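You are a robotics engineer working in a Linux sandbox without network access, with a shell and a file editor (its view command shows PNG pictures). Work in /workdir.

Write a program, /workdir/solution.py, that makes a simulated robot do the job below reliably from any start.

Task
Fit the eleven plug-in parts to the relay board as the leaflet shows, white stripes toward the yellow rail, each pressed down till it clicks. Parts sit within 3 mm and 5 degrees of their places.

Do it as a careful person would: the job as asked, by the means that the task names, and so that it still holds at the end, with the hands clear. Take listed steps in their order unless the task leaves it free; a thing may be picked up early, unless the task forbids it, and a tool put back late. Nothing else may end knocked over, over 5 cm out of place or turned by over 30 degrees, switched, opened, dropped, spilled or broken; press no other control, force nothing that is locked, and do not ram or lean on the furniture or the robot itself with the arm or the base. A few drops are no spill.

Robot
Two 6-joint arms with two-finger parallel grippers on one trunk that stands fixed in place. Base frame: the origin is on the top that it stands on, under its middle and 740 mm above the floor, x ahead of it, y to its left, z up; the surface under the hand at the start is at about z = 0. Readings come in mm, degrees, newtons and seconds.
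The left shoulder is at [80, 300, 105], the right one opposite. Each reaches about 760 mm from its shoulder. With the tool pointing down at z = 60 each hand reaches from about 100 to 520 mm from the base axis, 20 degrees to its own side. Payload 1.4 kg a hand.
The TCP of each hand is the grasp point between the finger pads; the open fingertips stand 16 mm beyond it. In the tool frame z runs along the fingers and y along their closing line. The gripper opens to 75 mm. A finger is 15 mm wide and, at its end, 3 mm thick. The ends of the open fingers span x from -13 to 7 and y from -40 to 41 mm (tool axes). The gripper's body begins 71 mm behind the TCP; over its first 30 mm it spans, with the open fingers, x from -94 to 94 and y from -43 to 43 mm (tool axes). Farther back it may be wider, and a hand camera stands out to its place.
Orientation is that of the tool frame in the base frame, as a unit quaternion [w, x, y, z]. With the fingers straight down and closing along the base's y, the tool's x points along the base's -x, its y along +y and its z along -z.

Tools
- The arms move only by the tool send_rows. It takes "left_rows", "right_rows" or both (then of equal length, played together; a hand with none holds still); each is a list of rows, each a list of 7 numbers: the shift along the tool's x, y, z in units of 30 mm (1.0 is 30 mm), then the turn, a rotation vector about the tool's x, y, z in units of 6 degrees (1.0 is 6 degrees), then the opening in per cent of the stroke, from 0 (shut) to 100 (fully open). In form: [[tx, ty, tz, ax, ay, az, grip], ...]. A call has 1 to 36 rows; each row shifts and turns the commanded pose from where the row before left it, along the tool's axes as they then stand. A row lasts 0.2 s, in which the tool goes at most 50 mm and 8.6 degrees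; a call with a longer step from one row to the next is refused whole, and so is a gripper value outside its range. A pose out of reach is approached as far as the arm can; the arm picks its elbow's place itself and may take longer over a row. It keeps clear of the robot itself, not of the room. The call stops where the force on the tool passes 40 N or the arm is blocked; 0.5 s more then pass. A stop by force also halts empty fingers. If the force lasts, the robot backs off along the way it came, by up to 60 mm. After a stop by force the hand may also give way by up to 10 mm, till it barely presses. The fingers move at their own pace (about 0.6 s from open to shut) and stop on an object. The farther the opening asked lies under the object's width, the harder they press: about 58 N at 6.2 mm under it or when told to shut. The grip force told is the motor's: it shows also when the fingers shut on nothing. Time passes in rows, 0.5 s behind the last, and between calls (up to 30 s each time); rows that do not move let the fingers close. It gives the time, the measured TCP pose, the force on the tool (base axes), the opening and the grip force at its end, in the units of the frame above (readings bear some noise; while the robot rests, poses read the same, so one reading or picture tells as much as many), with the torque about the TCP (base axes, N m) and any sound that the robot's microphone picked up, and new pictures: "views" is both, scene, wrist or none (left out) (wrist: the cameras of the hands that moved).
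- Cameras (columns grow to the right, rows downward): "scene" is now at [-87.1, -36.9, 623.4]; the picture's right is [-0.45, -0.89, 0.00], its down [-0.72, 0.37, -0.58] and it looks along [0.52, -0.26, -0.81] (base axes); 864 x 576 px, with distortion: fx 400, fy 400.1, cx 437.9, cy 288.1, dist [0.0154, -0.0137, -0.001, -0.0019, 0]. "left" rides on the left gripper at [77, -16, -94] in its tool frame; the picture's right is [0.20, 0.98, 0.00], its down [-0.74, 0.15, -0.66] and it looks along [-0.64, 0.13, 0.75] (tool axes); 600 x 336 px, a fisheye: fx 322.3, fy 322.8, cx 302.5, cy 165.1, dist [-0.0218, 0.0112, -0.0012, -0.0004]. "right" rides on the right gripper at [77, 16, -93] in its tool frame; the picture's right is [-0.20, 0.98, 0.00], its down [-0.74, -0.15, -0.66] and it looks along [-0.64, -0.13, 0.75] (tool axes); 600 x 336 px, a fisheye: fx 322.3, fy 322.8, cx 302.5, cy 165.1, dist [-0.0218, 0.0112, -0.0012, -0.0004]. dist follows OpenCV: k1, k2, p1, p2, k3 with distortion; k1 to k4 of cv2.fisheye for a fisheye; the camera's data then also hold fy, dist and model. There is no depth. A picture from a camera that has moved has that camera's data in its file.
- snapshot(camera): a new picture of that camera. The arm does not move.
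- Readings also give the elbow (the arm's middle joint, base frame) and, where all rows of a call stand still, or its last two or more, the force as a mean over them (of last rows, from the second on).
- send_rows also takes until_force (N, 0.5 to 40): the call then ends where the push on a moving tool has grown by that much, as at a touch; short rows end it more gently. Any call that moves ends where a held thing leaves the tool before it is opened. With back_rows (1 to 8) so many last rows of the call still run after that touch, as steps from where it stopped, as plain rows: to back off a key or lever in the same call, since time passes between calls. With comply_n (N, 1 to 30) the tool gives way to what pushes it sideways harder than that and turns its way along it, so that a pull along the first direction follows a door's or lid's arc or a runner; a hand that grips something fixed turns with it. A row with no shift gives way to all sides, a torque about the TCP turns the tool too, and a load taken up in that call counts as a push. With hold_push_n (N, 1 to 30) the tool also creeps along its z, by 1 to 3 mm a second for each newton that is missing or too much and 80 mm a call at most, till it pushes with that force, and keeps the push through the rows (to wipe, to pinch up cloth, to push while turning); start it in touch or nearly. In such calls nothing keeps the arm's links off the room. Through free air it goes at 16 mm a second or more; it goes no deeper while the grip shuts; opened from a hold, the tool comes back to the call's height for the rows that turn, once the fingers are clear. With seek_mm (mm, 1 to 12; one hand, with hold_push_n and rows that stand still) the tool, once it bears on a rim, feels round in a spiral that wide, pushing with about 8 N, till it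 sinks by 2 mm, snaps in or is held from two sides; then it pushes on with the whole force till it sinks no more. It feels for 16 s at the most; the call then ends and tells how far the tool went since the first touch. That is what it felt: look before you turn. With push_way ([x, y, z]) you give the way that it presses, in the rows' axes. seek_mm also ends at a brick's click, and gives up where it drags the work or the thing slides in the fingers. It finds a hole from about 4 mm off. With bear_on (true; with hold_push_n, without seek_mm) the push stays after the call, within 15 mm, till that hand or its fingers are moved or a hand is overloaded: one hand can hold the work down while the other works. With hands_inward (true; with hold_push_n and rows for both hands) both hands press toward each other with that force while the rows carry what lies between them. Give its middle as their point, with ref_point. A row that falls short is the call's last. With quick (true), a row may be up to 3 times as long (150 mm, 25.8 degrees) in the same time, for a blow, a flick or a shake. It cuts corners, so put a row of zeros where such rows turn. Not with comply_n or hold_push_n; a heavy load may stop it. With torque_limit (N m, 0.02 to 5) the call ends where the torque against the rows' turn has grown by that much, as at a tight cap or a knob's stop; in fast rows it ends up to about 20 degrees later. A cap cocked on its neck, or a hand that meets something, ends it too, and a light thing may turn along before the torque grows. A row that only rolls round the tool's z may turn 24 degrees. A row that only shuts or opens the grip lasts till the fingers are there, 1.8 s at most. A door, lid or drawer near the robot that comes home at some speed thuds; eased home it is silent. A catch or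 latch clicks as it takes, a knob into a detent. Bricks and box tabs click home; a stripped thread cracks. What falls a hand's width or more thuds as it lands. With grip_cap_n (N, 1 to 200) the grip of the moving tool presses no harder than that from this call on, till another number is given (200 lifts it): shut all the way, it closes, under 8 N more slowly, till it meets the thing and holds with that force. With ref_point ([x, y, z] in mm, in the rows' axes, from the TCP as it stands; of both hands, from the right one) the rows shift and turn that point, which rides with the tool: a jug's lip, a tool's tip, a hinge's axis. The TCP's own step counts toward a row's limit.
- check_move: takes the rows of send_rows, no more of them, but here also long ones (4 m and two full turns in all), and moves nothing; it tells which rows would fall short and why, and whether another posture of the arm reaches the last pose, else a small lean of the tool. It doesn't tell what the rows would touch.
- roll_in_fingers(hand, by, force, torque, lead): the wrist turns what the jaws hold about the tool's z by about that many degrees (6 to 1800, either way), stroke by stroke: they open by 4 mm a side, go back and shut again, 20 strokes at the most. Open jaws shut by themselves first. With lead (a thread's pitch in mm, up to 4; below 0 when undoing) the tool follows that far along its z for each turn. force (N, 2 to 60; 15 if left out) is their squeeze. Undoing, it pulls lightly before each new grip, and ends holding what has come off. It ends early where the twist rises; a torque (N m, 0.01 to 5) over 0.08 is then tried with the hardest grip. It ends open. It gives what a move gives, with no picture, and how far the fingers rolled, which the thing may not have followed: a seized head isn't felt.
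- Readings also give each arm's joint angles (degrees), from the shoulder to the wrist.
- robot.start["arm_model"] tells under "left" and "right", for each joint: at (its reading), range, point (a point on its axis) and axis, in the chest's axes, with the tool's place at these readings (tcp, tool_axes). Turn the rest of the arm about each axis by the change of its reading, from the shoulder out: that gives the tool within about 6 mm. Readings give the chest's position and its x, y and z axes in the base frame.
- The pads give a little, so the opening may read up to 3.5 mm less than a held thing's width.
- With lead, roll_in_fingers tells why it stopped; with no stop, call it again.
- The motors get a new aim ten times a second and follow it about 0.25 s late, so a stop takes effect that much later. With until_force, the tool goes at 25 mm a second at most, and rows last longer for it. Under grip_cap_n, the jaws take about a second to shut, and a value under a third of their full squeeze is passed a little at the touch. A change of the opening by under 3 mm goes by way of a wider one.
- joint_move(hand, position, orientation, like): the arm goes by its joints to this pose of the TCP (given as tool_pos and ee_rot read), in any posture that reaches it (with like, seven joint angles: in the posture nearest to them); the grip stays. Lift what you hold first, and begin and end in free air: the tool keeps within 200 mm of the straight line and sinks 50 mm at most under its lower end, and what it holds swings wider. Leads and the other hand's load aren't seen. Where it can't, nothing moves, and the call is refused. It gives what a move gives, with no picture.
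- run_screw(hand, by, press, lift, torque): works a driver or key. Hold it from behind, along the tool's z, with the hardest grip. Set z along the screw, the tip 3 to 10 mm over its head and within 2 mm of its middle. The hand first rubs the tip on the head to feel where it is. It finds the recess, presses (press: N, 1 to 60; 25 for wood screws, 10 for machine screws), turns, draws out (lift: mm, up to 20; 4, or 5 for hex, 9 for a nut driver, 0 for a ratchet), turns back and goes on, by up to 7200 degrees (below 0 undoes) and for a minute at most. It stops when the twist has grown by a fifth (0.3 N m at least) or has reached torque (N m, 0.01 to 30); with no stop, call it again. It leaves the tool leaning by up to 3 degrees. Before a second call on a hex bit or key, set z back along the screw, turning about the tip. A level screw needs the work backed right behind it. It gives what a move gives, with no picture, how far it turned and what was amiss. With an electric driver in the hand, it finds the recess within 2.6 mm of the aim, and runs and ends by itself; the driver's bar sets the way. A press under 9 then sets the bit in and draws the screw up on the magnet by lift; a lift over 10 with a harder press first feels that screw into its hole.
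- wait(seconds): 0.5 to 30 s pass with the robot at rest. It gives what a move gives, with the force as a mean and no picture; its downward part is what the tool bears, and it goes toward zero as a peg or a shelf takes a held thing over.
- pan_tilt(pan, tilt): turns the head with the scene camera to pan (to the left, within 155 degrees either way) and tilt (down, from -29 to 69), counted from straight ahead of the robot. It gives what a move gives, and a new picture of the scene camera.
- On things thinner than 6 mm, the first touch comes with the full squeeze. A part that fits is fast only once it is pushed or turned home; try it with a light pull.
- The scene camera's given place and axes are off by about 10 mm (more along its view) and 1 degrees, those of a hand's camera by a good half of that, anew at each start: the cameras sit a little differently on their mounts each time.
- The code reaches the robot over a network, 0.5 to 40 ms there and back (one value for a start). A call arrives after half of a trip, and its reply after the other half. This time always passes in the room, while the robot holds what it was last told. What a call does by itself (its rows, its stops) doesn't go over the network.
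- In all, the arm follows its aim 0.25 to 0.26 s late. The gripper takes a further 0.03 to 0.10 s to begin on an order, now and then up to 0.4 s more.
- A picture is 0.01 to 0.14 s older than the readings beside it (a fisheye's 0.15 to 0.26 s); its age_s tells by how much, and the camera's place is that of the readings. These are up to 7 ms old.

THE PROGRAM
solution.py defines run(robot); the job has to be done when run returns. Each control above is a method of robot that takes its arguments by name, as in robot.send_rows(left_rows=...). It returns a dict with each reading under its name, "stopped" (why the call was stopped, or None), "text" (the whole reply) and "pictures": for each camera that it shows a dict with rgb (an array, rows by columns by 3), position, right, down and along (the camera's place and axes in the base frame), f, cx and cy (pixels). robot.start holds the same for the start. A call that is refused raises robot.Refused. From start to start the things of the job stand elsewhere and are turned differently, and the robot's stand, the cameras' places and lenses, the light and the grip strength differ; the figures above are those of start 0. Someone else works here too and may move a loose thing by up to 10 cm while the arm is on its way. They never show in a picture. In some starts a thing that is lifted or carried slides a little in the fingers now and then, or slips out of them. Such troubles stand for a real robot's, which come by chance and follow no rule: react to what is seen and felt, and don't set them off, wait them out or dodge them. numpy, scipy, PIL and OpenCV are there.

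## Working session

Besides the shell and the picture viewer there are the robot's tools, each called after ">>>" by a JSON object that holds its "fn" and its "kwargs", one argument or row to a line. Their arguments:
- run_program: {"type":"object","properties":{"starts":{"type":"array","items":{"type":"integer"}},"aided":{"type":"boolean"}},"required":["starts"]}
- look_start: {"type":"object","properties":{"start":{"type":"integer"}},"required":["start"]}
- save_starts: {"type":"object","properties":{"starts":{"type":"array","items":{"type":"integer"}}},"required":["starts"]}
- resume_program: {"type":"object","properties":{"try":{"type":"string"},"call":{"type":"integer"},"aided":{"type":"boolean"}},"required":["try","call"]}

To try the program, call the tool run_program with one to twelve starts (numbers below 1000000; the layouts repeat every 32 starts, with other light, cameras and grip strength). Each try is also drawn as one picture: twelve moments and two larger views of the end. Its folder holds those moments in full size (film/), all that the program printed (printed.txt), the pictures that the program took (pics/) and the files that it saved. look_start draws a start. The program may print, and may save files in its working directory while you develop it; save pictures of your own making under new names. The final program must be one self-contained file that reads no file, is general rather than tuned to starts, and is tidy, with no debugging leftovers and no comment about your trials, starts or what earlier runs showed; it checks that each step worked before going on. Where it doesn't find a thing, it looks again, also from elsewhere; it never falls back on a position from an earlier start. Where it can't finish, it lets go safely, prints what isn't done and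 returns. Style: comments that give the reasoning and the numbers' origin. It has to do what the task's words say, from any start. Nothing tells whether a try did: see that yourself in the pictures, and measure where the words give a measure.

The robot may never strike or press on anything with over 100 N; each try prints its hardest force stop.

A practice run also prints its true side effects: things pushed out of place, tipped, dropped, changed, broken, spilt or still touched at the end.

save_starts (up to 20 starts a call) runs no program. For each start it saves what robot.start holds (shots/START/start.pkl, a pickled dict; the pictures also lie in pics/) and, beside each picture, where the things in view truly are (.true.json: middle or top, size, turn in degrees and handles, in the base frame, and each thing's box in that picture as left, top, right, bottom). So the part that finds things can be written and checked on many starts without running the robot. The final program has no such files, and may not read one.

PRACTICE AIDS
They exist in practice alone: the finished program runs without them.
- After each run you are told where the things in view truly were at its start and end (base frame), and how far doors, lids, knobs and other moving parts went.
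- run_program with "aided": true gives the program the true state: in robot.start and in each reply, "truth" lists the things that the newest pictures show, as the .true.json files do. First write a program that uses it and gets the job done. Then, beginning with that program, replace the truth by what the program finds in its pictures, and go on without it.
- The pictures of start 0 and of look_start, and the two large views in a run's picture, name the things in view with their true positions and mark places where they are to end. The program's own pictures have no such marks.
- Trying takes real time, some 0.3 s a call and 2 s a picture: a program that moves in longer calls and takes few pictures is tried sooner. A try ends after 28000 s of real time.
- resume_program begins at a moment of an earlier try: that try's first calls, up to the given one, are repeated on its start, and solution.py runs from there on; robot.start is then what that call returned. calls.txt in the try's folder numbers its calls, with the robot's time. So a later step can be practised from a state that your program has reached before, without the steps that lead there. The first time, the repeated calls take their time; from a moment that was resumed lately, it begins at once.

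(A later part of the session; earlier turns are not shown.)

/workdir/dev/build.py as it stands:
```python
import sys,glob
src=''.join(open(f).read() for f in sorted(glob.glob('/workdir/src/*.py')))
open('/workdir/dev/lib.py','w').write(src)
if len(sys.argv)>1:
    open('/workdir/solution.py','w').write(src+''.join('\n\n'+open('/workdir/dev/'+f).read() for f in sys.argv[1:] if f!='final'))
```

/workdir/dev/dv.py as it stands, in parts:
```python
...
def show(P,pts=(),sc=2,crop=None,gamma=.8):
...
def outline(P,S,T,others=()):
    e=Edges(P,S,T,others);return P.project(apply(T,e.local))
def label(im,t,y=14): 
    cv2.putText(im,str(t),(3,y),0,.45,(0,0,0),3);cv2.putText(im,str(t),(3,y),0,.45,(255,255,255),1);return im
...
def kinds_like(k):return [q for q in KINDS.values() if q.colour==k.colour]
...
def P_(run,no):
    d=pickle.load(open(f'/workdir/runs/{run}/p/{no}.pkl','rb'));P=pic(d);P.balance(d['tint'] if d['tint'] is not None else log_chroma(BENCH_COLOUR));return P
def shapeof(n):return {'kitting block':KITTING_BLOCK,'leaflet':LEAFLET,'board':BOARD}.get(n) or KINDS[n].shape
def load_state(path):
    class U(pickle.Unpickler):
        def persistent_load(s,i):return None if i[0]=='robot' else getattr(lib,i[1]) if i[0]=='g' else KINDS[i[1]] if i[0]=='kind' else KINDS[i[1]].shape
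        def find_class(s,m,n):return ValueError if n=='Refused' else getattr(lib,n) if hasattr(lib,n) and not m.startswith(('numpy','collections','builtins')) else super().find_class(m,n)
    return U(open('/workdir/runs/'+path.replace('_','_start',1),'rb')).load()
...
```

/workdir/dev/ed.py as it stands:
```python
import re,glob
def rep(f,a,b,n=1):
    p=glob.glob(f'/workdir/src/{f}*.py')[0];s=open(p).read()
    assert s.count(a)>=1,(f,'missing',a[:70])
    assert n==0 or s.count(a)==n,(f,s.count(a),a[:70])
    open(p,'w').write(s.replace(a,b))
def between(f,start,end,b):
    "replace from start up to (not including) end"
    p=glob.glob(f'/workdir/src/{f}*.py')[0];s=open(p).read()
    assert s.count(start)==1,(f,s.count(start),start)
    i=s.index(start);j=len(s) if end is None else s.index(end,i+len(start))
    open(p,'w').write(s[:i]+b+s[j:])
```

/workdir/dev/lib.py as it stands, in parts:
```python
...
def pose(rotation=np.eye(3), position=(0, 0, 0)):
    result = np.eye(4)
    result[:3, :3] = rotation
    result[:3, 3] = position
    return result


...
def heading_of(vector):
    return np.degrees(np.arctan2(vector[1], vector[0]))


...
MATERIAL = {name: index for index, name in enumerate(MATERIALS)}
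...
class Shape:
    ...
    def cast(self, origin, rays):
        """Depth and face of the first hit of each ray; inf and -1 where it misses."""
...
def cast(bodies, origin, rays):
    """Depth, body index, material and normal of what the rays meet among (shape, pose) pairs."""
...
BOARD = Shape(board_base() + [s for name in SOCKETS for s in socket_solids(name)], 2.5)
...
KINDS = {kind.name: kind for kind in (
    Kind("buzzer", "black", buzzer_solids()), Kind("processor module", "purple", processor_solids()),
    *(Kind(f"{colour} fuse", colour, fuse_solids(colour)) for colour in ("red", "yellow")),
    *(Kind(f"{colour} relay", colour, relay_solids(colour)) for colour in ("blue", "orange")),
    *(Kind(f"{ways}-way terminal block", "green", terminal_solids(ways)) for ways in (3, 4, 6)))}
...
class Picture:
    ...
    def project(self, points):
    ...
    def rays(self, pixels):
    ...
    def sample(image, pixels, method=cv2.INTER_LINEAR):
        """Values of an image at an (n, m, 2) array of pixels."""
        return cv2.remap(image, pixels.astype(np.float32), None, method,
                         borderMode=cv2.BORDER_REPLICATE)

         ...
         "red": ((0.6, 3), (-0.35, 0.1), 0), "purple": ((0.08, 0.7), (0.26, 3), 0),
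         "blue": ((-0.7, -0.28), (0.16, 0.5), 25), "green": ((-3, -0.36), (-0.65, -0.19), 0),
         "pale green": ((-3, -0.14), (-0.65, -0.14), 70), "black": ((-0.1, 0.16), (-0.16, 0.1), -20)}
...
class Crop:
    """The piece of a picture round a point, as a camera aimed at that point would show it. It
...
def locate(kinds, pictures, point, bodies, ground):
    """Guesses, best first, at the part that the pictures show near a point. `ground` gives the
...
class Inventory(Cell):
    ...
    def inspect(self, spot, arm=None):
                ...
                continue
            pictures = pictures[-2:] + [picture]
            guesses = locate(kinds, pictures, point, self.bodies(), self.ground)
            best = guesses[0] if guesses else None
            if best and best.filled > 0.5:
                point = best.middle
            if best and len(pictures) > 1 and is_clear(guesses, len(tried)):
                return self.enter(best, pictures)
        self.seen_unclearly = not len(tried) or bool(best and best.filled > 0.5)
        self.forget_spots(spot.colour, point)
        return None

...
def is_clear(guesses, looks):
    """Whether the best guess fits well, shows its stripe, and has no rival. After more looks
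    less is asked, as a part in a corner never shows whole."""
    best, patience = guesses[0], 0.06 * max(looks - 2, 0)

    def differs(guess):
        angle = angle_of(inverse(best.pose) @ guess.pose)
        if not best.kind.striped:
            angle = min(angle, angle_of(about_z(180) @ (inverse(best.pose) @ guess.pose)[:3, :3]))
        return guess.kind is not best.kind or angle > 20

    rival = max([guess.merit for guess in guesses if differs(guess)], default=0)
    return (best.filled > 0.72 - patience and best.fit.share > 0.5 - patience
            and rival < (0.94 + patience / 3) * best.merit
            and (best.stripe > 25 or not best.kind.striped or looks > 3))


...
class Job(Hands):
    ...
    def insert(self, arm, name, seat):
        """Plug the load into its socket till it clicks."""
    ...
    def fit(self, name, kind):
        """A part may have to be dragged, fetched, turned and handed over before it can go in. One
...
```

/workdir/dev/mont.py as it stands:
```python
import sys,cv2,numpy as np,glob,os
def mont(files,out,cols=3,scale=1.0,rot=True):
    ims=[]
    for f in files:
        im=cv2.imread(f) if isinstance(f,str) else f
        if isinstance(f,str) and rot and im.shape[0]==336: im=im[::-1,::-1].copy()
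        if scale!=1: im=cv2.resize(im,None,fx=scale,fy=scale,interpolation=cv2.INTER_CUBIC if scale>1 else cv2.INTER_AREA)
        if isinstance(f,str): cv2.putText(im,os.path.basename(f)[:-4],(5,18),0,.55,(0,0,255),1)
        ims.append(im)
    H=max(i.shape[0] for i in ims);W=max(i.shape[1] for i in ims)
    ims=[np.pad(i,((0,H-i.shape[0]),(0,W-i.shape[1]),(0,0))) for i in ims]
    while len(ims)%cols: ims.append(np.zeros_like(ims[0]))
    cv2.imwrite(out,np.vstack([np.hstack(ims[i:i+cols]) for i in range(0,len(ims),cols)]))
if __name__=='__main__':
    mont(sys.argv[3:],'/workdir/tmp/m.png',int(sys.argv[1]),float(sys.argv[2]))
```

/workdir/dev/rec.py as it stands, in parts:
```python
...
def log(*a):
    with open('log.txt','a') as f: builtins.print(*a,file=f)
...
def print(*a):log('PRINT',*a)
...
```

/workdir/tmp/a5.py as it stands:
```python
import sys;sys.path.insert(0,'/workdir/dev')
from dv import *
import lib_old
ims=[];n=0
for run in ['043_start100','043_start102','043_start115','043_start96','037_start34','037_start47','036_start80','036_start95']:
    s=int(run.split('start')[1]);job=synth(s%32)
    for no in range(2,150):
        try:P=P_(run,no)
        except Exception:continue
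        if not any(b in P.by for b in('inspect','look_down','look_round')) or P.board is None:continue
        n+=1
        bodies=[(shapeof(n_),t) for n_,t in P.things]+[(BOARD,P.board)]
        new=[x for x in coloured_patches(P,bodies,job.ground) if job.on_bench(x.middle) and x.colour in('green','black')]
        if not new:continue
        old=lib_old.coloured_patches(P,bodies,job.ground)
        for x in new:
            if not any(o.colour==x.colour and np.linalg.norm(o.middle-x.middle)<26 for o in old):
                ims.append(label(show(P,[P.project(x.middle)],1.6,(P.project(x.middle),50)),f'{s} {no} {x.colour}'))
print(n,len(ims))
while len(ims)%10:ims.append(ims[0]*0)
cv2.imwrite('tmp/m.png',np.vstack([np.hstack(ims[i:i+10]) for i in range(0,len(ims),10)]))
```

```bash
cd /workdir; export OMP_NUM_THREADS=1 OPENBLAS_NUM_THREADS=1; cat > tmp/a6.py <<'E'
import sys;sys.path.insert(0,'/workdir/dev')
from dv import *
run='044_start118';pt=np.array([703,-456,13.]);ims=[]
for no in [*range(124,139),*range(143,149)]:
    P=P_(run,no);uv=P.project(pt)
    things=[(shapeof(n),T) for n,T in P.things]
    pts=np.vstack([outline(P,S,T)[::2] for S,T in things]+[np.zeros((0,2))])
    ims.append(label(show(P,[pts,uv],2.5,(uv,45)),f'{no} {P.camera} {P.by[-2]} {np.linalg.norm(pt-P.eye):.0f}'))
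while len(ims)%7:ims.append(ims[0]*0)
cv2.imwrite('tmp/m.png',np.vstack([np.hstack(ims[i:i+7]) for i in range(0,len(ims),7)]))
E
python3 tmp/a6.py; cat src/52_locate.py
```

```text
# ------------------------------------------------------------------------------- a part's full pose

class Crop:
    """The piece of a picture round a point, as a camera aimed at that point would show it. It
    scores poses of a part by how well each pixel that the part would cover suits its material."""

    HALF, PITCH = 80, 0.6      # pixels, and mm a pixel at the point's distance

    def __init__(self, picture, point, colour, bodies=()):
        self.picture, self.eye = picture, picture.eye
        self.distance = np.linalg.norm(point - self.eye)
        self.axes, self.focal = axes_along(unit(point - self.eye)), self.distance / self.PITCH
        steps = np.arange(-self.HALF, self.HALF + 1.0)
        self.rays = unit(np.stack(np.meshgrid(steps, steps, self.focal), -1)[:, :, 0]) @ self.axes.T
        pixels = picture.project(self.eye + self.rays)
        rgb = picture.sample(picture.rgb, pixels)
        # Nothing can be told where a known body is in front, or behind in the part's own colour.
        few = self.rays[::2, ::2]
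        bodies = [*picture.fingers, *bodies]
        depth, body, material, _ = (a.reshape(*few.shape[:2], -1) for a in cast(bodies, self.eye, few.reshape(-1, 3)))
        alike = np.isin(material, [MATERIAL[name] for name in LOOKS_LIKE.get(colour, (colour,))])
        on_finger = (body >= 0) & (body < len(picture.fingers))
        hidden = depth < self.distance + np.where(on_finger, 15, -15)

        def widened(mask, by=5):
            return cv2.dilate(cv2.resize(mask.astype(np.float32), rgb.shape[:2]), np.ones((by, by)))

        on_block = widened(material == MATERIAL["pink"], 25)
        own, bench, pink = loose_likeness(rgb, colour, on_block), likeness(rgb, "bench"), likeness(rgb, "pink")
        white = likeness(rgb, "white") * (1 - own)
        # White that is wider than any stripe (5 mm) is a lamp mirrored in the part, unless paper or
        # steel is behind it, or it may be the processor's heat sink.
        glare = cv2.morphologyEx(white, cv2.MORPH_OPEN, np.ones((13, 13))) * (colour != "purple")
        glare *= 1 - widened(np.isin(material, [MATERIAL["paper"], MATERIAL["steel"]]), 9)
        alike, shown = widened(alike), picture.shows(pixels, 1)
        doubtful = np.maximum(widened(hidden) * (1 - own * (1 - alike)), 0)
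        self.own = own * (1 - alike) * shown
        ground = np.maximum(bench, 0.7 * pink * on_block) * (1 - own)
        other = np.clip(1 - own - ground - white, 0, 1)
        maps = np.zeros((len(MATERIAL), *own.shape), np.float32)
        maps[MATERIAL[colour]] = self.own + 0.15 * own * alike - ground - 0.9 * white + 1.5 * glare - 0.4 * other
        maps[MATERIAL["white"]] = 2.5 * white - 1.9 * glare - 1.5 * own - ground - 0.2 * other
        maps[MATERIAL["metal"]] = 0.8 * (white + other) - 0.5 * own - 0.6 * ground
        maps[MATERIAL["pins"]] = 0.5 * (white + other) + 0.4 * own - 0.2 * ground
        maps[MATERIAL["hole"]] = 2.5 * ramp(-rgb[..., 1], -60, -40) * (1 - 0.6 * own) - 0.3 * own - ground - white
        maps *= shown * (1 - doubtful)
        maps[:, [0, -1]] = maps[:, :, [0, -1]] = -0.5
        self.maps, self.white = maps, (white - glare) * (1 - doubtful) * shown
        self.telling = shown * (1 - doubtful) * (1 - 0.85 * alike)

    def seeds(self):
        """Rays to the thickest patches of the part's colour, the most central first."""
        thick = cv2.GaussianBlur(self.own, (0, 0), 8 / self.PITCH)
        rows, columns = np.nonzero((thick == cv2.dilate(thick, np.ones((21, 21)))) & (thick > 0.12))
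        order = np.argsort(np.hypot(rows - self.HALF, columns - self.HALF))
        return self.rays[rows[order], columns[order]]

    def scores(self, kind, rotations, middles, count):
        """Scores of many poses, from `count` points of the nearest aspect; mm2 that suit."""
        points, materials, areas = kind.aspects
        offsets = middles - self.eye
        aspect = (np.einsum("nji,nj->ni", rotations, offsets) @ SIGHT_LINES.T).argmax(1)
        to_camera = (np.swapaxes(rotations, 1, 2) @ self.axes).astype(np.float32)
        local = points[aspect, :count] @ to_camera + (offsets @ self.axes).astype(np.float32)[:, None]
        pixels = (local[..., :2] * (self.focal / local[..., 2:]) + (self.HALF + 0.5)).astype(np.int32)
        np.clip(pixels, 0, 2 * self.HALF, out=pixels)
        values = self.maps[materials[aspect, :count], pixels[..., 1], pixels[..., 0]]
        return values.mean(1) * areas[aspect] * self.distance ** 2 / (offsets ** 2).sum(1)

    def likeliest(self, kind, frame, shifts, axis, angles, pivot):
        """The best of the poses that a frame takes by these shifts and turns about an axis."""
        turned = np.array([twisted(frame, np.r_[0, 0, 0, np.radians(angle) * axis], pivot) for angle in angles])
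        rotations = np.repeat(turned[:, :3, :3], len(shifts), 0)
        middles = ((turned @ [*kind.shape.middle, 1])[:, None, :3] + shifts).reshape(-1, 3)
        best = self.scores(kind, rotations, middles, 400).argmax()
        return pose(rotations[best], middles[best] - rotations[best] @ kind.shape.middle)

    def score(self, kind, frame):
        """The exact score of one pose, the best that it could be, and the stripe's area seen."""
        _, body, material, _ = cast([(kind.shape, frame)], self.eye, self.rays.reshape(-1, 3))
        covered = np.flatnonzero(body == 0)
        values = self.maps.reshape(len(MATERIAL), -1)[material[covered], covered]
        on_stripe = covered[material[covered] == MATERIAL["white"]]
        sums = values.sum(), self.telling.ravel()[covered].sum(), self.white.ravel()[on_stripe].sum()
        return np.array(sums) * self.PITCH ** 2


# What else in the models has a part's colour.
LOOKS_LIKE = {"black": ("black", "finger", "hole"), "green": ("green", "pcb", "header"),
              "yellow": ("yellow", "rail")}


def first_guesses(kind, crop, ray, ground):
    """All attitudes in steps of 15 degrees, each resting where the ray meets the part's middle.
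    The ray may miss that by 6 mm, so the flat ones, which are likeliest, are also tried beside it."""
    spins = np.array([about_z(angle) for angle in range(0, 360, 15)])
    aimed = np.array([axes_along(line).T for line in SIGHT_LINES[::2]])
    askew = (axes_along(ray) @ spins[:, None] @ aimed).reshape(-1, 3, 3)
    flat = (spins[:, None] @ kind.lying).reshape(-1, 3, 3)
    beside = unit(crop.distance * ray + grid_in((-6, -6, 0), (6, 6, 0), 3) @ axes_along(ray).T)
    rotations = np.vstack([askew, np.repeat(flat, len(beside), 0)])
    rays = np.vstack([np.tile(ray, (len(askew), 1)), np.tile(beside, (len(flat), 1))])
    heights = -(rotations[:, 2] @ (kind.shape.hull - kind.shape.middle).T).min(1)
    level = ground(crop.eye + ray * (12 - crop.eye[2]) / min(ray[2], -0.1))
    reach = (heights + level - crop.eye[2]) / np.minimum(rays[:, 2], -0.1)
    return rotations, crop.eye + rays * reach[:, None]


def twins(crop, rotations, middles):
    """A box looks much the same in its 24 attitudes: these of each pose, and shifted a little."""
    attitudes = (rotations[:, None] @ BOX_TURNS).reshape(-1, 3, 3)
    shifts = grid_in((-6, -6, 0), (6, 6, 0), 3) @ crop.axes.T
    return np.repeat(attitudes, len(shifts), 0), (np.repeat(middles, 24, 0)[:, None] + shifts).reshape(-1, 3)


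def climb(rate, rotations, middles, stages, rng):
    """Keep the best poses and let each try random small changes. A stage is (poses kept, tries
    of each, points scored, spread in mm, spread in degrees)."""
    for keep, tries, count, shift, angle in stages:
        best = np.argsort(-rate(rotations, middles, count))
        if keep < 100:
            best = distinct(rotations, middles, best, keep)
        rotations, middles = rotations[best[:keep]], middles[best[:keep]]
        for _ in range(3):
            changes = rng.normal(size=(len(middles), tries, 6)) * rng.uniform(0.2, 1.3, (len(middles), tries, 1))
            changes[:, 0] = 0
            changes[:, 1::3, 3:] = 0
            changes[:, 2::3, 3:5] = 0
            turns = Rotation.from_rotvec(np.radians(angle) * changes[..., 3:].reshape(-1, 3)).as_matrix()
            tried = (turns @ np.repeat(rotations, tries, 0),
                     (middles[:, None] + shift * changes[..., :3]).reshape(-1, 3))
            best = rate(*tried, count).reshape(-1, tries).argmax(1) + tries * np.arange(len(middles))
            rotations, middles = tried[0][best], tried[1][best]
    rates = rate(rotations, middles, 400)
    best = distinct(rotations, middles, np.argsort(-rates), len(rates))
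    return rotations[best], middles[best], rates[best]


def distinct(rotations, middles, order, most):
    """The first poses in this order that differ from all before them by 20 degrees or 6 mm."""
    kept = []
    while len(order) and len(kept) < most:
        kept.append(order[0])
        cosines = ((rotations[order] * rotations[kept[-1]]).sum((1, 2)) - 1) / 2
        order = order[(cosines < 0.94) | (np.linalg.norm(middles[order] - middles[kept[-1]], axis=1) > 6)]
    return np.array(kept)


def laid_flat(kind, frame, ground):
    """The nearest pose in which the part lies flat, if the given one is close to it."""
    up = frame[2, :3]
    lying = max(kind.lying, key=lambda rotation: rotation[2] @ up)
    axes = turn_between(frame[:3, :3] @ lying[2], UP) @ frame[:3, :3]
    middle = apply(frame, kind.shape.middle)
    flat = pose(axes, middle - axes @ kind.shape.middle)
    corners = apply(flat, kind.shape.hull)
    feet = corners[corners[:, 2] < corners[:, 2].min() + 1]
    drop = ground(feet).min() - corners[:, 2].min()
    return shifted(flat, drop * UP) if lying[2] @ up > np.cos(np.radians(12)) and abs(drop) < 8 else None


class Guess:
    """A pose of a part that has been fitted to the edges in some crops, and its merit."""

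    def __init__(self, kind, frame, resting, crops, bodies, prior=None):
        self.kind, self.resting, self.start = kind, resting, frame
        if prior is None:
            prior = stiffness([4, 4, 1], [0.7, 0.7, 8]) if resting else stiffness(4, 6)
        self.fit = Fit([crop.picture for crop in crops], kind.shape, frame, prior, (5, 4, 3, 2, 2), bodies,
                       glossy=kind.colour)
        self.pose, self.middle = self.fit.pose, apply(self.fit.pose, kind.shape.middle)
        area, most, self.stripe = sum(crop.score(kind, self.pose) for crop in crops)
        self.filled, self.telling = min(area / max(most, 100), 1), most / len(crops)
        self.merit = (area + most * 0.3 * self.fit.share) / len(crops) * (1.02 if resting else 1)
        # Colours and edges taken together: about 2 where the part is, and under 1 where it is not.
        self.agreement = self.filled + 1.5 * self.fit.share


def locate(kinds, pictures, point, bodies, ground):
    """Guesses, best first, at the part that the pictures show near a point. `ground` gives the
    height of what it may rest on; `bodies` are the known things around it."""
    crops = [Crop(picture, point, kinds[0].colour, bodies) for picture in pictures]
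    lead = max(crops, key=lambda crop: crop.own.sum())
    rng, found = np.random.default_rng(0), []
    for kind in kinds:
        def rate(rotations, middles, count, kind=kind):
            corners = (kind.shape.hull - kind.shape.middle) @ np.swapaxes(rotations, 1, 2) + middles[:, None]
            hovering = np.abs((corners[..., 2] - ground(corners)).min(1))
            suits = sum(crop.scores(kind, rotations, middles, count) for crop in crops) / len(crops)
            return suits - 6 * np.clip(hovering - 1.5, 0, 15)

        for ray in lead.seeds()[:1]:
            fine = [(14, 18, 400, 1.0, 3), (10, 18, 400, 0.5, 2)]
            first = climb(rate, *first_guesses(kind, lead, ray, ground),
                          [(500, 5, 64, 2.5, 5), (60, 10, 160, 1.5, 5), fine[0]], rng)
            starts = map(np.concatenate, zip(first, twins(lead, first[0][:2], first[1][:2])))
            found += [(merit, kind, pose(rotation, middle - rotation @ kind.shape.middle))
                      for rotation, middle, merit in zip(*climb(rate, *starts, [(40, 10, 160, 1.5, 4), *fine], rng))]
    found.sort(key=lambda entry: -entry[0])
    guesses = []
    for merit, kind, frame in found[:6]:
        if merit > max(0.85 * found[0][0], 30):
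            flat = laid_flat(kind, frame, ground)
            guesses.append(Guess(kind, frame, False, crops, bodies))
            if flat is not None:
                guesses.append(Guess(kind, flat, True, crops, bodies))
    return sorted(guesses, key=lambda guess: -guess.merit)
```

View /workdir/tmp/m.png

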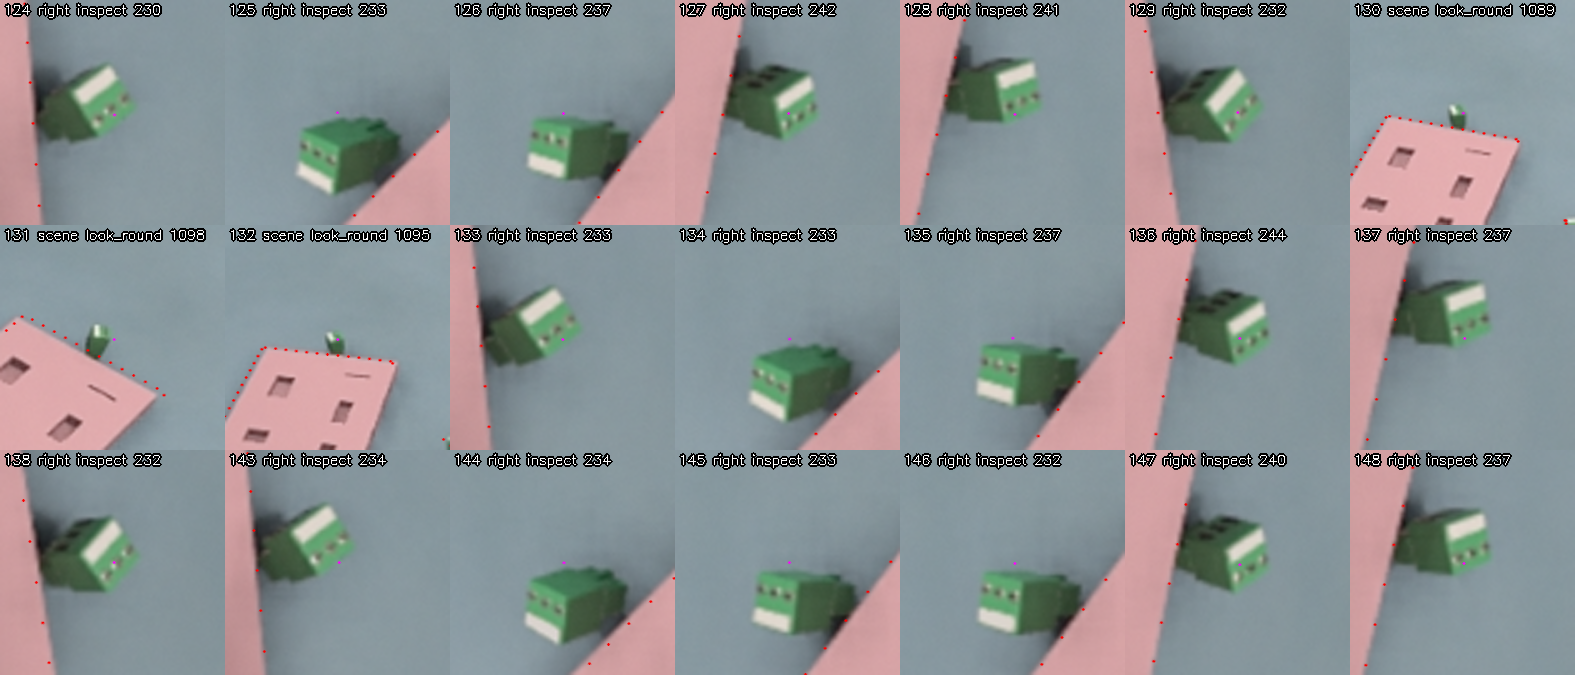

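```bash
cd /workdir; export OMP_NUM_THREADS=1 OPENBLAS_NUM_THREADS=1; cat src/44_survey.py | sed -n 1,140p; cat > tmp/a7.py <<'E'
import sys;sys.path.insert(0,'/workdir/dev')
from dv import *
run='044_start118';pt=np.array([703,-450,13.])
job=load_state('044_118/state594.pkl')[0]
kinds=kinds_like(KINDS['3-way terminal block'])
Ps={no:P_(run,no) for no in range(124,130)}
def sh(g):return f'{g.kind.name[:5]} {g.middle} rest {g.resting} fill {g.filled:.2f} share {g.fit.share:.2f} merit {g.merit:.0f} stripe {g.stripe:.0f} yaw {heading_of(g.pose[:,0]):.0f} up {g.pose[2,2]:.2f}'
for nos in [[n] for n in Ps]+[[124,125],[124,125,126],[125,126,127],[126,127,128],[127,128,129]]:
    P=Ps[nos[-1]];bodies=[(shapeof(n),t) for n,t in P.things]+[(BOARD,P.board)]
    G=locate(kinds,[Ps[n] for n in nos],pt,bodies,job.ground)
    print(nos,G and is_clear(G,nos[-1]-123),[t[:3,3] for n,t in P.things if n=='kitting block'][0],P.read if hasattr(P,'read') else '')
    for g in G[:3]:print('    ',sh(g))
E
python3 tmp/a7.py
```

```text
# -------------------------------------------------------------------------------------- calibration

class Thing:
    """Something whose pose is known to within `doubt` mm. `resting` things stand flat, at their
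    present height."""

    def __init__(self, kind, shape, frame, resting=True, doubt=0.0):
        self.kind, self.shape, self.resting, self.doubt = kind, shape, resting, doubt
        self.pose = self.first_pose = frame

    @property
    def middle(self):
        return apply(self.pose, self.shape.middle)

    @property
    def body(self):
        return self.shape, self.pose

    def block(self):
        """Its place is in doubt, but not its height."""
        sideways = self.doubt * np.sqrt(1 - np.minimum(self.pose[2, :3] ** 2, 1))
        return Block(self.pose, self.shape.low - sideways, self.shape.high + sideways)

    def prior(self, shift, angle, height, tilt):
        """Stiffness of the pose; `height` and `tilt` count for a resting thing only."""
        if self.resting:
            return stiffness([shift, shift, height], [tilt, tilt, angle])
        return stiffness(shift, angle)


def lever(arm_length):
    """Turns a twist about one point into the twist about a point this far from it."""
    matrix = np.eye(6)
    matrix[:3, 3:] = np.cross(np.eye(3), arm_length).T
    return matrix


class Survey:
    """Finds the joints' errors, the cameras' true mounts and the things' poses that together
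    explain all pictures best (least squares). It gets better with every thing looked at."""

    # What is left unexplained in a camera's pose, in mm and degrees.
    UNEXPLAINED = np.linalg.inv(stiffness(0.4, 0.1))
    # All poses are reckoned from where the board was first seen, on a level bench. Against
    # that the whole robot may be off by centimetres and lean by a degree; its three columns
    # agree among themselves far better.
    STANDS = np.linalg.inv(np.kron(np.ones((3, 3)), np.linalg.inv(stiffness([25, 25, 5], [0.8, 1.2, 3])))
                           + np.kron(np.eye(3), np.linalg.inv(stiffness(1, [0.15, 0.15, 0.01]))))

    def __init__(self, arms):
        self.arms, self.sightings, self.weighed = arms, [], 0
        # For each camera: the twist of its mount, in its own axes.
        self.mounts = {name: np.zeros(6) for name in ("left", "right", "scene")}
        # And the twist of what carries it (an arm or the neck) against the level bench.
        self.stands = {name: np.zeros(6) for name in self.mounts}

    def mount(self, camera):
        drawn = drawn_mount(camera) if camera in self.arms else np.eye(4)
        return drawn @ pose(turn(self.mounts[camera][3:]), self.mounts[camera][:3])

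    def place(self, picture):
        """Give a picture the pose that the calibration now tells for it."""
        if picture.camera not in self.arms:
            picture.pose = twisted(picture.told, self.stands["scene"], np.zeros(3)) @ self.mount("scene")
            return
        arm = self.arms[picture.camera]
        picture.tool, picture.joints, picture.axes = arm.chain(picture.read + (arm.errors * picture.causes).sum(0))
        picture.pose = picture.tool @ self.mount(picture.camera)
        picture.fingers = [(picture.finger_shape, picture.tool)]

    def add(self, picture, fit, thing=None):
        """Note a fit in one picture, in the camera's axes. Without a thing it is of the fingers."""
        axes = np.kron(np.eye(2), picture.pose[:3, :3])
        information, pull = axes.T @ fit.information @ axes, axes.T @ fit.pull
        pivot = apply(inverse(picture.pose), fit.pivot)
        spread = lever(pivot) @ self.UNEXPLAINED @ lever(pivot).T
        softening = np.linalg.inv(np.eye(6) + information @ spread)
        view = copy.copy(picture)
        view.raw = view.rgb = view.features = None
        self.sightings.append((view, thing, inverse(picture.pose) @ fit.pose, pivot,
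                               softening @ information, softening @ pull))

    def solve(self, pictures, wary=False):
        """Improve all unknowns, and place these pictures anew. Unless `wary`, the newest
        sightings are believed however far they are from what was thought."""
        self.weighed = len(self.sightings) if wary else self.weighed
        things = list(dict.fromkeys(thing for _, thing, *_ in self.sightings if thing))
        mount_at = {name: 6 * i for i, name in enumerate(self.mounts)}
        stand_at = {name: 18 + 6 * i for i, name in enumerate(self.stands)}
        arm_at = {name: 36 + 18 * i for i, name in enumerate(self.arms)}
        thing_at = {thing: 72 + 6 * i for i, thing in enumerate(things)}
        # The task gives the cameras' errors: 10 mm and 1 degree, about half that on a hand.
        priors = block_diag(
            *[stiffness([4, 4, 7], 0.5)] * 2, stiffness([10, 10, 20], 1), self.STANDS,
            *[np.diag(ERROR_SPREADS.ravel() ** -2)] * 2,
            *[stiffness(0.1, 0.05) if thing.shape is BOARD else thing.prior(100, 30, 0.25, 0.6) for thing in things])
        for _ in range(2 if wary else 3):
            now = np.concatenate(
                [*self.mounts.values(), *self.stands.values()]
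                + [(arm.errors - USUAL_ERRORS).ravel() for arm in self.arms.values()]
                + [twist_between(t.first_pose, t.pose, t.middle) for t in things])
            matrix, vector = priors.copy(), -priors @ now
            for count, (picture, thing, relative, pivot, information, pull) in enumerate(self.sightings):
                self.place(picture)
                columns = [mount_at[picture.camera] + np.arange(6)]
                slopes = [-lever(pivot)]
                if thing:
                    to_camera = np.kron(np.eye(2), picture.pose[:3, :3].T)
                    point = apply(picture.pose, pivot)
                    columns += [thing_at[thing] + np.arange(6), stand_at[picture.camera] + np.arange(6)]
                    slopes += [to_camera @ lever(point - thing.middle), -to_camera @ lever(point)]
                    if picture.camera in self.arms:
                        swings = np.c_[np.cross(picture.axes, point - picture.joints), picture.axes]
                        columns.append(arm_at[picture.camera] + np.arange(18))
                        slopes += [-to_camera @ np.radians(swings.T) * cause for cause in picture.causes]
                predicted = inverse(picture.pose) @ (thing.pose if thing else picture.tool)
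                miss = twist_between(predicted, relative, pivot)
                columns, slopes = np.concatenate(columns), np.hstack(slopes)
                # A fit that has gone wrong disagrees with all the others, and is weighed down.
                trust = 1 / (1 + miss @ information @ miss / 40) if count < self.weighed else 1
                matrix[np.ix_(columns, columns)] += trust * slopes.T @ information @ slopes
                vector[columns] += trust * slopes.T @ (information @ miss + pull)
            step = np.linalg.solve(matrix, vector)
            for name, at in mount_at.items():
                self.mounts[name] = self.mounts[name] + step[at:at + 6]
            for name, at in stand_at.items():
                self.stands[name] = self.stands[name] + step[at:at + 6]
            for name, at in arm_at.items():
                self.arms[name].stand = twisted(np.eye(4), self.stands[name], np.zeros(3))
                self.arms[name].errors = self.arms[name].errors + step[at:at + 18].reshape(3, 6)
            for thing, at in thing_at.items():
                thing.pose = twisted(thing.pose, step[at:at + 6], thing.middle)
        self.weighed = len(self.sightings)
        for picture in pictures:
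            self.place(picture)
[124] False [257.56  12.1    0.  ] [-23.99  43.59  71.49  25.19 -22.6  100.9 ]
     3-way [ 697.06 -446.86   12.67] rest True fill 0.53 share 0.80 merit 316 stripe 51 yaw 167 up 1.00
     3-way [ 697.78 -447.26   11.24] rest False fill 0.54 share 0.83 merit 312 stripe 52 yaw 167 up 1.00
     3-way [ 703.43 -451.63   12.85] rest False fill 0.90 share 0.70 merit 268 stripe 51 yaw 174 up 0.82
[125] False [257.56  12.1    0.  ] [ -11.5    36.35   82.42   18.2     0.9  -108.8 ]
     3-way [ 698.81 -445.1    12.87] rest True fill 0.61 share 0.85 merit 438 stripe 34 yaw 168 up 1.00
     3-way [ 698.71 -445.13   13.02] rest False fill 0.62 share 0.83 merit 427 stripe 34 yaw 167 up 1.00
[126] False [257.56  12.1    0.  ] [  -3.19   40.92   76.21   22.6    21.39 -102.5 ]
     3-way [ 697.26 -446.32   12.69] rest True fill 0.48 share 0.82 merit 327 stripe 39 yaw 167 up 1.00
     3-way [ 696.94 -446.32   13.21] rest False fill 0.51 share 0.81 merit 327 stripe 41 yaw 167 up 1.00
     3-way [ 698.9  -446.27   11.28] rest False fill 0.50 share 0.80 merit 321 stripe 39 yaw 166 up 1.00
[127] False [257.56  12.1    0.  ] [-16.29  37.3   78.2   21.4   -2.4   85.3 ]
     3-way [ 698.07 -445.78   12.6 ] rest True fill 0.49 share 0.81 merit 344 stripe 44 yaw 167 up 1.00
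     3-way [ 698.83 -446.65   11.49] rest False fill 0.49 share 0.82 merit 334 stripe 43 yaw 167 up 1.00
     4-way [ 694.86 -443.92   13.89] rest False fill 0.36 share 0.63 merit 282 stripe 46 yaw 159 up 0.98
[128] False [257.56  12.1    0.  ] [-24.48  42.09  71.89  25.39 -22.7   79.2 ]
     3-way [ 697.23 -444.79   12.73] rest True fill 0.44 share 0.81 merit 294 stripe 46 yaw 166 up 1.00
     3-way [ 698.3  -445.48   11.23] rest False fill 0.44 share 0.83 merit 285 stripe 44 yaw 166 up 1.00
     4-way [ 697.21 -444.49   10.92] rest False fill 0.37 share 0.68 merit 263 stripe 47 yaw 164 up 0.98
[129] True [257.56  12.1    0.  ] [-16.59  37.39  80.6   19.91  -2.8  107.1 ]
     3-way [ 698.14 -445.84   12.91] rest True fill 0.58 share 0.81 merit 373 stripe 52 yaw 167 up 1.00
     3-way [ 698.2  -445.81   12.71] rest False fill 0.56 share 0.80 merit 358 stripe 50 yaw 168 up 1.00
     3-way [ 701.73 -447.39   12.5 ] rest False fill 0.65 share 0.56 merit 285 stripe 48 yaw 176 up 0.94
[124, 125] False [257.56  12.1    0.  ] [ -11.5    36.35   82.42   18.2     0.9  -108.8 ]
     3-way [ 696.21 -446.13   14.94] rest True fill 0.57 share 0.78 merit 374 stripe 90 yaw 168 up 1.00
     3-way [ 696.27 -446.08   15.02] rest False fill 0.57 share 0.77 merit 367 stripe 90 yaw 168 up 1.00
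[124, 125, 126] False [257.56  12.1    0.  ] [  -3.19   40.92   76.21   22.6    21.39 -102.5 ]
     3-way [ 696.18 -446.22   14.91] rest False fill 0.55 share 0.73 merit 347 stripe 133 yaw 167 up 1.00
     3-way [ 696.15 -446.21   14.87] rest False fill 0.55 share 0.73 merit 347 stripe 132 yaw 167 up 1.00
     3-way [ 696.04 -446.24   14.74] rest True fill 0.53 share 0.73 merit 347 stripe 127 yaw 167 up 1.00
[125, 126, 127] False [257.56  12.1    0.  ] [-16.29  37.3   78.2   21.4   -2.4   85.3 ]
     3-way [ 697.92 -445.49   13.16] rest True fill 0.51 share 0.65 merit 332 stripe 116 yaw 169 up 1.00
     3-way [ 697.97 -445.47   13.16] rest False fill 0.51 share 0.65 merit 325 stripe 116 yaw 170 up 1.00
     3-way [ 698.02 -445.65   13.19] rest False fill 0.51 share 0.63 merit 323 stripe 117 yaw 169 up 1.00
[126, 127, 128] False [257.56  12.1    0.  ] [-24.48  42.09  71.89  25.39 -22.7   79.2 ]
     3-way [ 698.36 -446.11   11.83] rest True fill 0.44 share 0.65 merit 282 stripe 120 yaw 166 up 1.00
     3-way [ 698.45 -446.2    11.76] rest False fill 0.43 share 0.66 merit 274 stripe 119 yaw 166 up 1.00
     4-way [ 700.75 -446.7    11.94] rest True fill 0.28 share 0.49 merit 221 stripe 130 yaw 166 up 1.00
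[127, 128, 129] False [257.56  12.1    0.  ] [-16.59  37.39  80.6   19.91  -2.8  107.1 ]
     3-way [ 697.2  -444.56   14.23] rest True fill 0.46 share 0.70 merit 308 stripe 135 yaw 168 up 1.00
     3-way [ 697.22 -444.47   14.34] rest False fill 0.46 share 0.71 merit 303 stripe 136 yaw 169 up 1.00
     3-way [ 697.07 -444.32   14.2 ] rest False fill 0.45 share 0.72 merit 303 stripe 134 yaw 168 up 1.00
```

```bash
cd /workdir; export OMP_NUM_THREADS=1 OPENBLAS_NUM_THREADS=1; cat > tmp/a8.py <<'E'
import sys;sys.path.insert(0,'/workdir/dev')
from dv import *
run='044_start118';pt=np.array([698,-446,13.])
job=load_state('044_118/state594.pkl')[0]
k=KINDS['3-way terminal block'];ims=[]
for no in (124,125,126,127,128):
    P=P_(run,no);bodies=[(shapeof(n),t) for n,t in P.things]+[(BOARD,P.board)]
    g=locate([k],[P],pt,bodies,job.ground)[0];c=Crop(P,pt,'green',bodies)
    rgb=P.sample(P.rgb,P.project(c.eye+c.rays))
    _,body,mat,nrm=cast([(k.shape,g.pose)],c.eye,c.rays.reshape(-1,3))
    m=((body==0)&(mat==MATERIAL['green'])).reshape(161,161)
    for nm in np.unique(nrm[m.ravel()].round(0),axis=0):
        mm=cv2.erode((m&(np.abs(nrm.round(0)-nm).sum(1)==0).reshape(161,161)).astype(np.uint8),np.ones((3,3)))>0
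        if mm.sum()>20:
            v=np.median(rgb[mm],0);L=np.log(v+12);print(no,nm,mm.sum(),v,round(L[0]-L[1],2),round(L[2]-L[1],2),c.own[mm].mean().round(2))
    f=lambda a:cv2.resize(np.clip(a,0,255).astype(np.uint8),None,fx=2,fy=2)
    ims.append(np.vstack([f(rgb[...,::-1]),f(np.dstack([c.own*255]*3)),f(np.dstack([128+c.maps[MATERIAL['green']]*120]*3))]))
cv2.imwrite('tmp/m.png',np.hstack(ims))
E
python3 tmp/a8.py
```

```text
124 [-1.  0. -0.] 327 [45.11 62.7  42.53] -0.27 -0.31 0.22
124 [-0. -0.  1.] 143 [ 83.56 147.75  96.91] -0.51 -0.38 0.98
125 [-1.  0. -0.] 397 [43.47 60.66 39.89] -0.27 -0.34 0.22
125 [-0. -1. -0.] 244 [46.95 96.46 64.43] -0.61 -0.35 1.0
125 [-0. -0.  1.] 83 [ 77.56 147.41  92.66] -0.58 -0.42 1.0
126 [-1.  0. -0.] 451 [44.95 66.26 43.33] -0.32 -0.35 0.22
126 [-0. -1. -0.] 46 [ 66.01 110.35  84.5 ] -0.45 -0.24 0.89
126 [-0. -0.  1.] 121 [ 77.28 148.18  92.97] -0.58 -0.42 1.0
127 [-1.  0. -0.] 377 [46.46 67.03 44.29] -0.3 -0.34 0.2
127 [-0. -0.  1.] 86 [ 85.26 144.8   98.02] -0.48 -0.35 0.93
127 [0. 1. 0.] 127 [42.81 65.9  45.97] -0.35 -0.3 0.54
128 [-1.  0. -0.] 454 [44.91 66.62 43.  ] -0.32 -0.36 0.21
128 [-0. -0.  1.] 113 [ 80.44 145.41  94.25] -0.53 -0.39 0.99
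```

```bash
cd /workdir; export OMP_NUM_THREADS=1 OPENBLAS_NUM_THREADS=1; cp dev/lib.py dev/lib_old.py; python3 - <<'E'
import sys;sys.path.insert(0,'dev')
from ed import *
rep('50','"green": ((-3, -0.36), (-0.65, -0.19), 0)','"green": ((-3, -0.36), (-0.9, -0.19), 0)')
rep('64','''    return (best.filled > 0.72 - patience and best.fit.share > 0.5 - patience
            and rival < (0.94 + patience / 3) * best.merit
''','''    # Light from a coloured neighbour can spoil a face's colour; good edges make up for that.
    suits = best.filled > 0.72 - patience or looks > 2 and best.agreement > 1.65 - patience
    return (suits and best.fit.share > 0.5 - patience and rival < (0.94 + patience / 3) * best.merit
''')
rep('64','''        self.seen_unclearly = not len(tried) or bool(best and best.filled > 0.5)''','''        self.seen_unclearly = not len(tried) or bool(best and best.filled > 0.5)''')
E
python3 dev/build.py rec.py; python3 tmp/a7.py | grep -A1 "^\["|cut -c1-120; python3 tmp/a5.py; sed -n '/X2 call/,/X3 call/p' runs/044_start116/log.txt | cut -c1-200
```

```text
[124] False [257.56  12.1    0.  ] [-23.99  43.59  71.49  25.19 -22.6  100.9 ]
     3-way [ 697.18 -446.93   12.5 ] rest True fill 0.72 share 0.83 merit 396 stripe 52 yaw 167 up 1.00
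--
[125] True [257.56  12.1    0.  ] [ -11.5    36.35   82.42   18.2     0.9  -108.8 ]
     3-way [ 698.82 -445.08   12.8 ] rest True fill 0.80 share 0.82 merit 525 stripe 34 yaw 167 up 1.00
--
[126] True [257.56  12.1    0.  ] [  -3.19   40.92   76.21   22.6    21.39 -102.5 ]
     3-way [ 697.34 -446.29   12.7 ] rest True fill 0.74 share 0.81 merit 440 stripe 41 yaw 166 up 1.00
--
[127] True [257.56  12.1    0.  ] [-16.29  37.3   78.2   21.4   -2.4   85.3 ]
     3-way [ 697.98 -445.66   12.74] rest True fill 0.70 share 0.80 merit 443 stripe 44 yaw 167 up 1.00
--
[128] True [257.56  12.1    0.  ] [-24.48  42.09  71.89  25.39 -22.7   79.2 ]
     3-way [ 697.29 -444.81   12.69] rest True fill 0.68 share 0.78 merit 395 stripe 46 yaw 167 up 1.00
--
[129] True [257.56  12.1    0.  ] [-16.59  37.39  80.6   19.91  -2.8  107.1 ]
     3-way [ 698.1  -445.79   12.97] rest True fill 0.73 share 0.80 merit 441 stripe 51 yaw 167 up 1.00
--
[124, 125] True [257.56  12.1    0.  ] [ -11.5    36.35   82.42   18.2     0.9  -108.8 ]
     3-way [ 696.2  -446.13   14.95] rest True fill 0.75 share 0.78 merit 457 stripe 90 yaw 168 up 1.00
--
[124, 125, 126] True [257.56  12.1    0.  ] [  -3.19   40.92   76.21   22.6    21.39 -102.5 ]
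     3-way [ 696.04 -446.24   14.74] rest True fill 0.72 share 0.73 merit 437 stripe 127 yaw 167 up 1.00
--
[125, 126, 127] True [257.56  12.1    0.  ] [-16.29  37.3   78.2   21.4   -2.4   85.3 ]
     3-way [ 697.89 -445.59   13.17] rest True fill 0.71 share 0.63 merit 427 stripe 116 yaw 169 up 1.00
--
[126, 127, 128] True [257.56  12.1    0.  ] [-24.48  42.09  71.89  25.39 -22.7   79.2 ]
     3-way [ 698.4  -446.14   11.77] rest True fill 0.67 share 0.66 merit 385 stripe 121 yaw 165 up 1.00
--
[127, 128, 129] True [257.56  12.1    0.  ] [-16.59  37.39  80.6   19.91  -2.8  107.1 ]
     3-way [ 697.26 -444.61   14.03] rest True fill 0.65 share 0.71 merit 399 stripe 134 yaw 168 up 1.00
430 0
== X2 call 625 pic 126 t 1145 cpu 266
inspect 128 green [ 732.1 -438.7   12. ] -> 6-way terminal block [ 765.1 -422.7   13. ] yaw -114 tilt 0
  recheck 129 [ 1.2 -0.1 -0.1  0.6  1.1  0.2] 0.49/0.20/400 6-way terminal block [ 766.3 -422.8   12.8] yaw -114 tilt 1
  dragged 647 right [-32.5 -56.3   0. ] [ 0.8  0.3 -0.6] [ 0.2 -1.  -0.2] [ -18.4   52.9   63.2   15.8  -30.1 -103.3]
inspect 133 green [ 708.1 -492.7   13.1] -> 6-way terminal block [ 715.5 -475.5    7.2] yaw -106 tilt 90
  recheck 134 [ 0.2 -0.4  1.3 -0.3 -0.2 -0.3] 0.28/0.30/254 6-way terminal block [ 715.7 -475.9    8.4] yaw -106 tilt 90
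  picked 668 right rough width 29.9 of 34.0 [ 0.1 -1.4 17.7] [-0.1 -0.7 -0.7]
  approach 674 short 2.8 [3.9 2.3 5.7]
  aside 676 {'topple': False} [ 158.4 -107.3    8.8]
inspect 137 green [ 158.4 -107.3    8.8] -> 6-way terminal block [ 172.2 -106.5    7.4] yaw -77 tilt 90
 X 686 137 pick no free way 0.28/0.30/254
PRINT setback at X2: no free way
  recheck 138 [ 0.2  1.   0.3  0.  -0.1 -0.2] 0.59/0.28/590 6-way terminal block [ 172.3 -105.5    7.7] yaw -77 tilt 90
  picked 695 right  width 29.6 of 30.0 [-0.  -5.  18.4] [-0. -1. -0.]
  load 139 True [-0.2  0.2 -0.3  0.1  1.7  0.1] 1.00/0.51/1035 1.00/0.51/1038
  load 140 True [ 0.1  0.  -0.1 -0.1 -0.3 -0. ] 0.28/0.69/395 0.29/0.69/394
  approach 705 short 6.1 [ 1.7 -0.8  7.5]
 X 709 141 recheck the 6-way terminal block is not where it was 0.48/0.31/519
 X 709 141 set_down the 6-way terminal block is not where it was 0.48/0.31/519
PRINT setback at X2: the 6-way terminal block is not where it was
inspect 145 green [ 262.4 -440.5   12. ] -> 6-way terminal block [ 286.7 -438.4    7.4] yaw 136 tilt 90
  recheck 146 [ 0.8  0.7  2.6 -0.2 -0.   0.1] 0.78/0.37/781 6-way terminal block [ 287.5 -437.7    9.9] yaw 136 tilt 90
  picked 731 right  width 29.5 of 30.0 [ 0.   0.  13.2] [-0.  -0.8 -0.6]
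  load 147 True [-0.9  0.2  0.1  0.2 -0.7  0.1] 0.86/0.91/930 0.81/0.98/937
  load 148 True [-0.4 -0.   0.5  0.1 -0.7 -0.2] 0.95/0.89/987 0.82/0.37/882
  approach 742 short 5.5 [2.1 5.4 5.9]
  recheck 149 [-0.9  0.9  0.2  0.1 -0.1 -0.3] 0.67/0.37/661 6-way terminal block [158.1 107.1  13.4] yaw -179 tilt 0
  set down 746
  recheck 150 [ 0.1  0.5 -0.1 -0.  -0.1  1.1] 0.41/0.36/329 6-way terminal block [158.2 107.6  13.3] yaw -178 tilt 0
  picked 753 right  width 13.9 of 14.2 [-1.   0.  15.4] [ 0.  0. -1.]
  load 151 True [ 0.3  0.  -0.3 -0.  -0.1  0. ] 0.66/0.48/406 0.63/0.50/406
  load 152 True [ 0.1  0.  -0.2  0.1 -0.1 -0.1] 0.82/0.36/89 0.81/0.36/89
  load 153 True [ 0.   0.  -0.1  0.1 -0.4 -0.1] 0.79/0.32/86 0.70/0.30/76
  push 771 6-way terminal block True 3:5.4 o3:2.9 7:-2.1! end [ 1.5 -1.5 -2.1 -1.1  0.2  0.1] F [0.4 0.2 5.2] z [-0.  0. -1.]
  seated 154 6-way terminal block True 1.00/0.70/347 -0.69/0.21/-64
== X3 call 777 pic 154 t 1474 cpu 374Traceback (most recent call last):
  File "/workdir/tmp/a5.py", line 21, in <module>
    cv2.imwrite('tmp/m.png',np.vstack([np.hstack(ims[i:i+10]) for i in range(0,len(ims),10)]))
                            ~~~~~~~~~^^^^^^^^^^^^^^^^^^^^^^^^^^^^^^^^^^^^^^^^^^^^^^^^^^^^^^^^
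    return _nx.concatenate(arrs, 0, dtype=dtype, casting=casting)
           ~~~~~~~~~~~~~~~^^^^^^^^^^^^^^^^^^^^^^^^^^^^^^^^^^^^^^^
ValueError: need at least one array to concatenate
```

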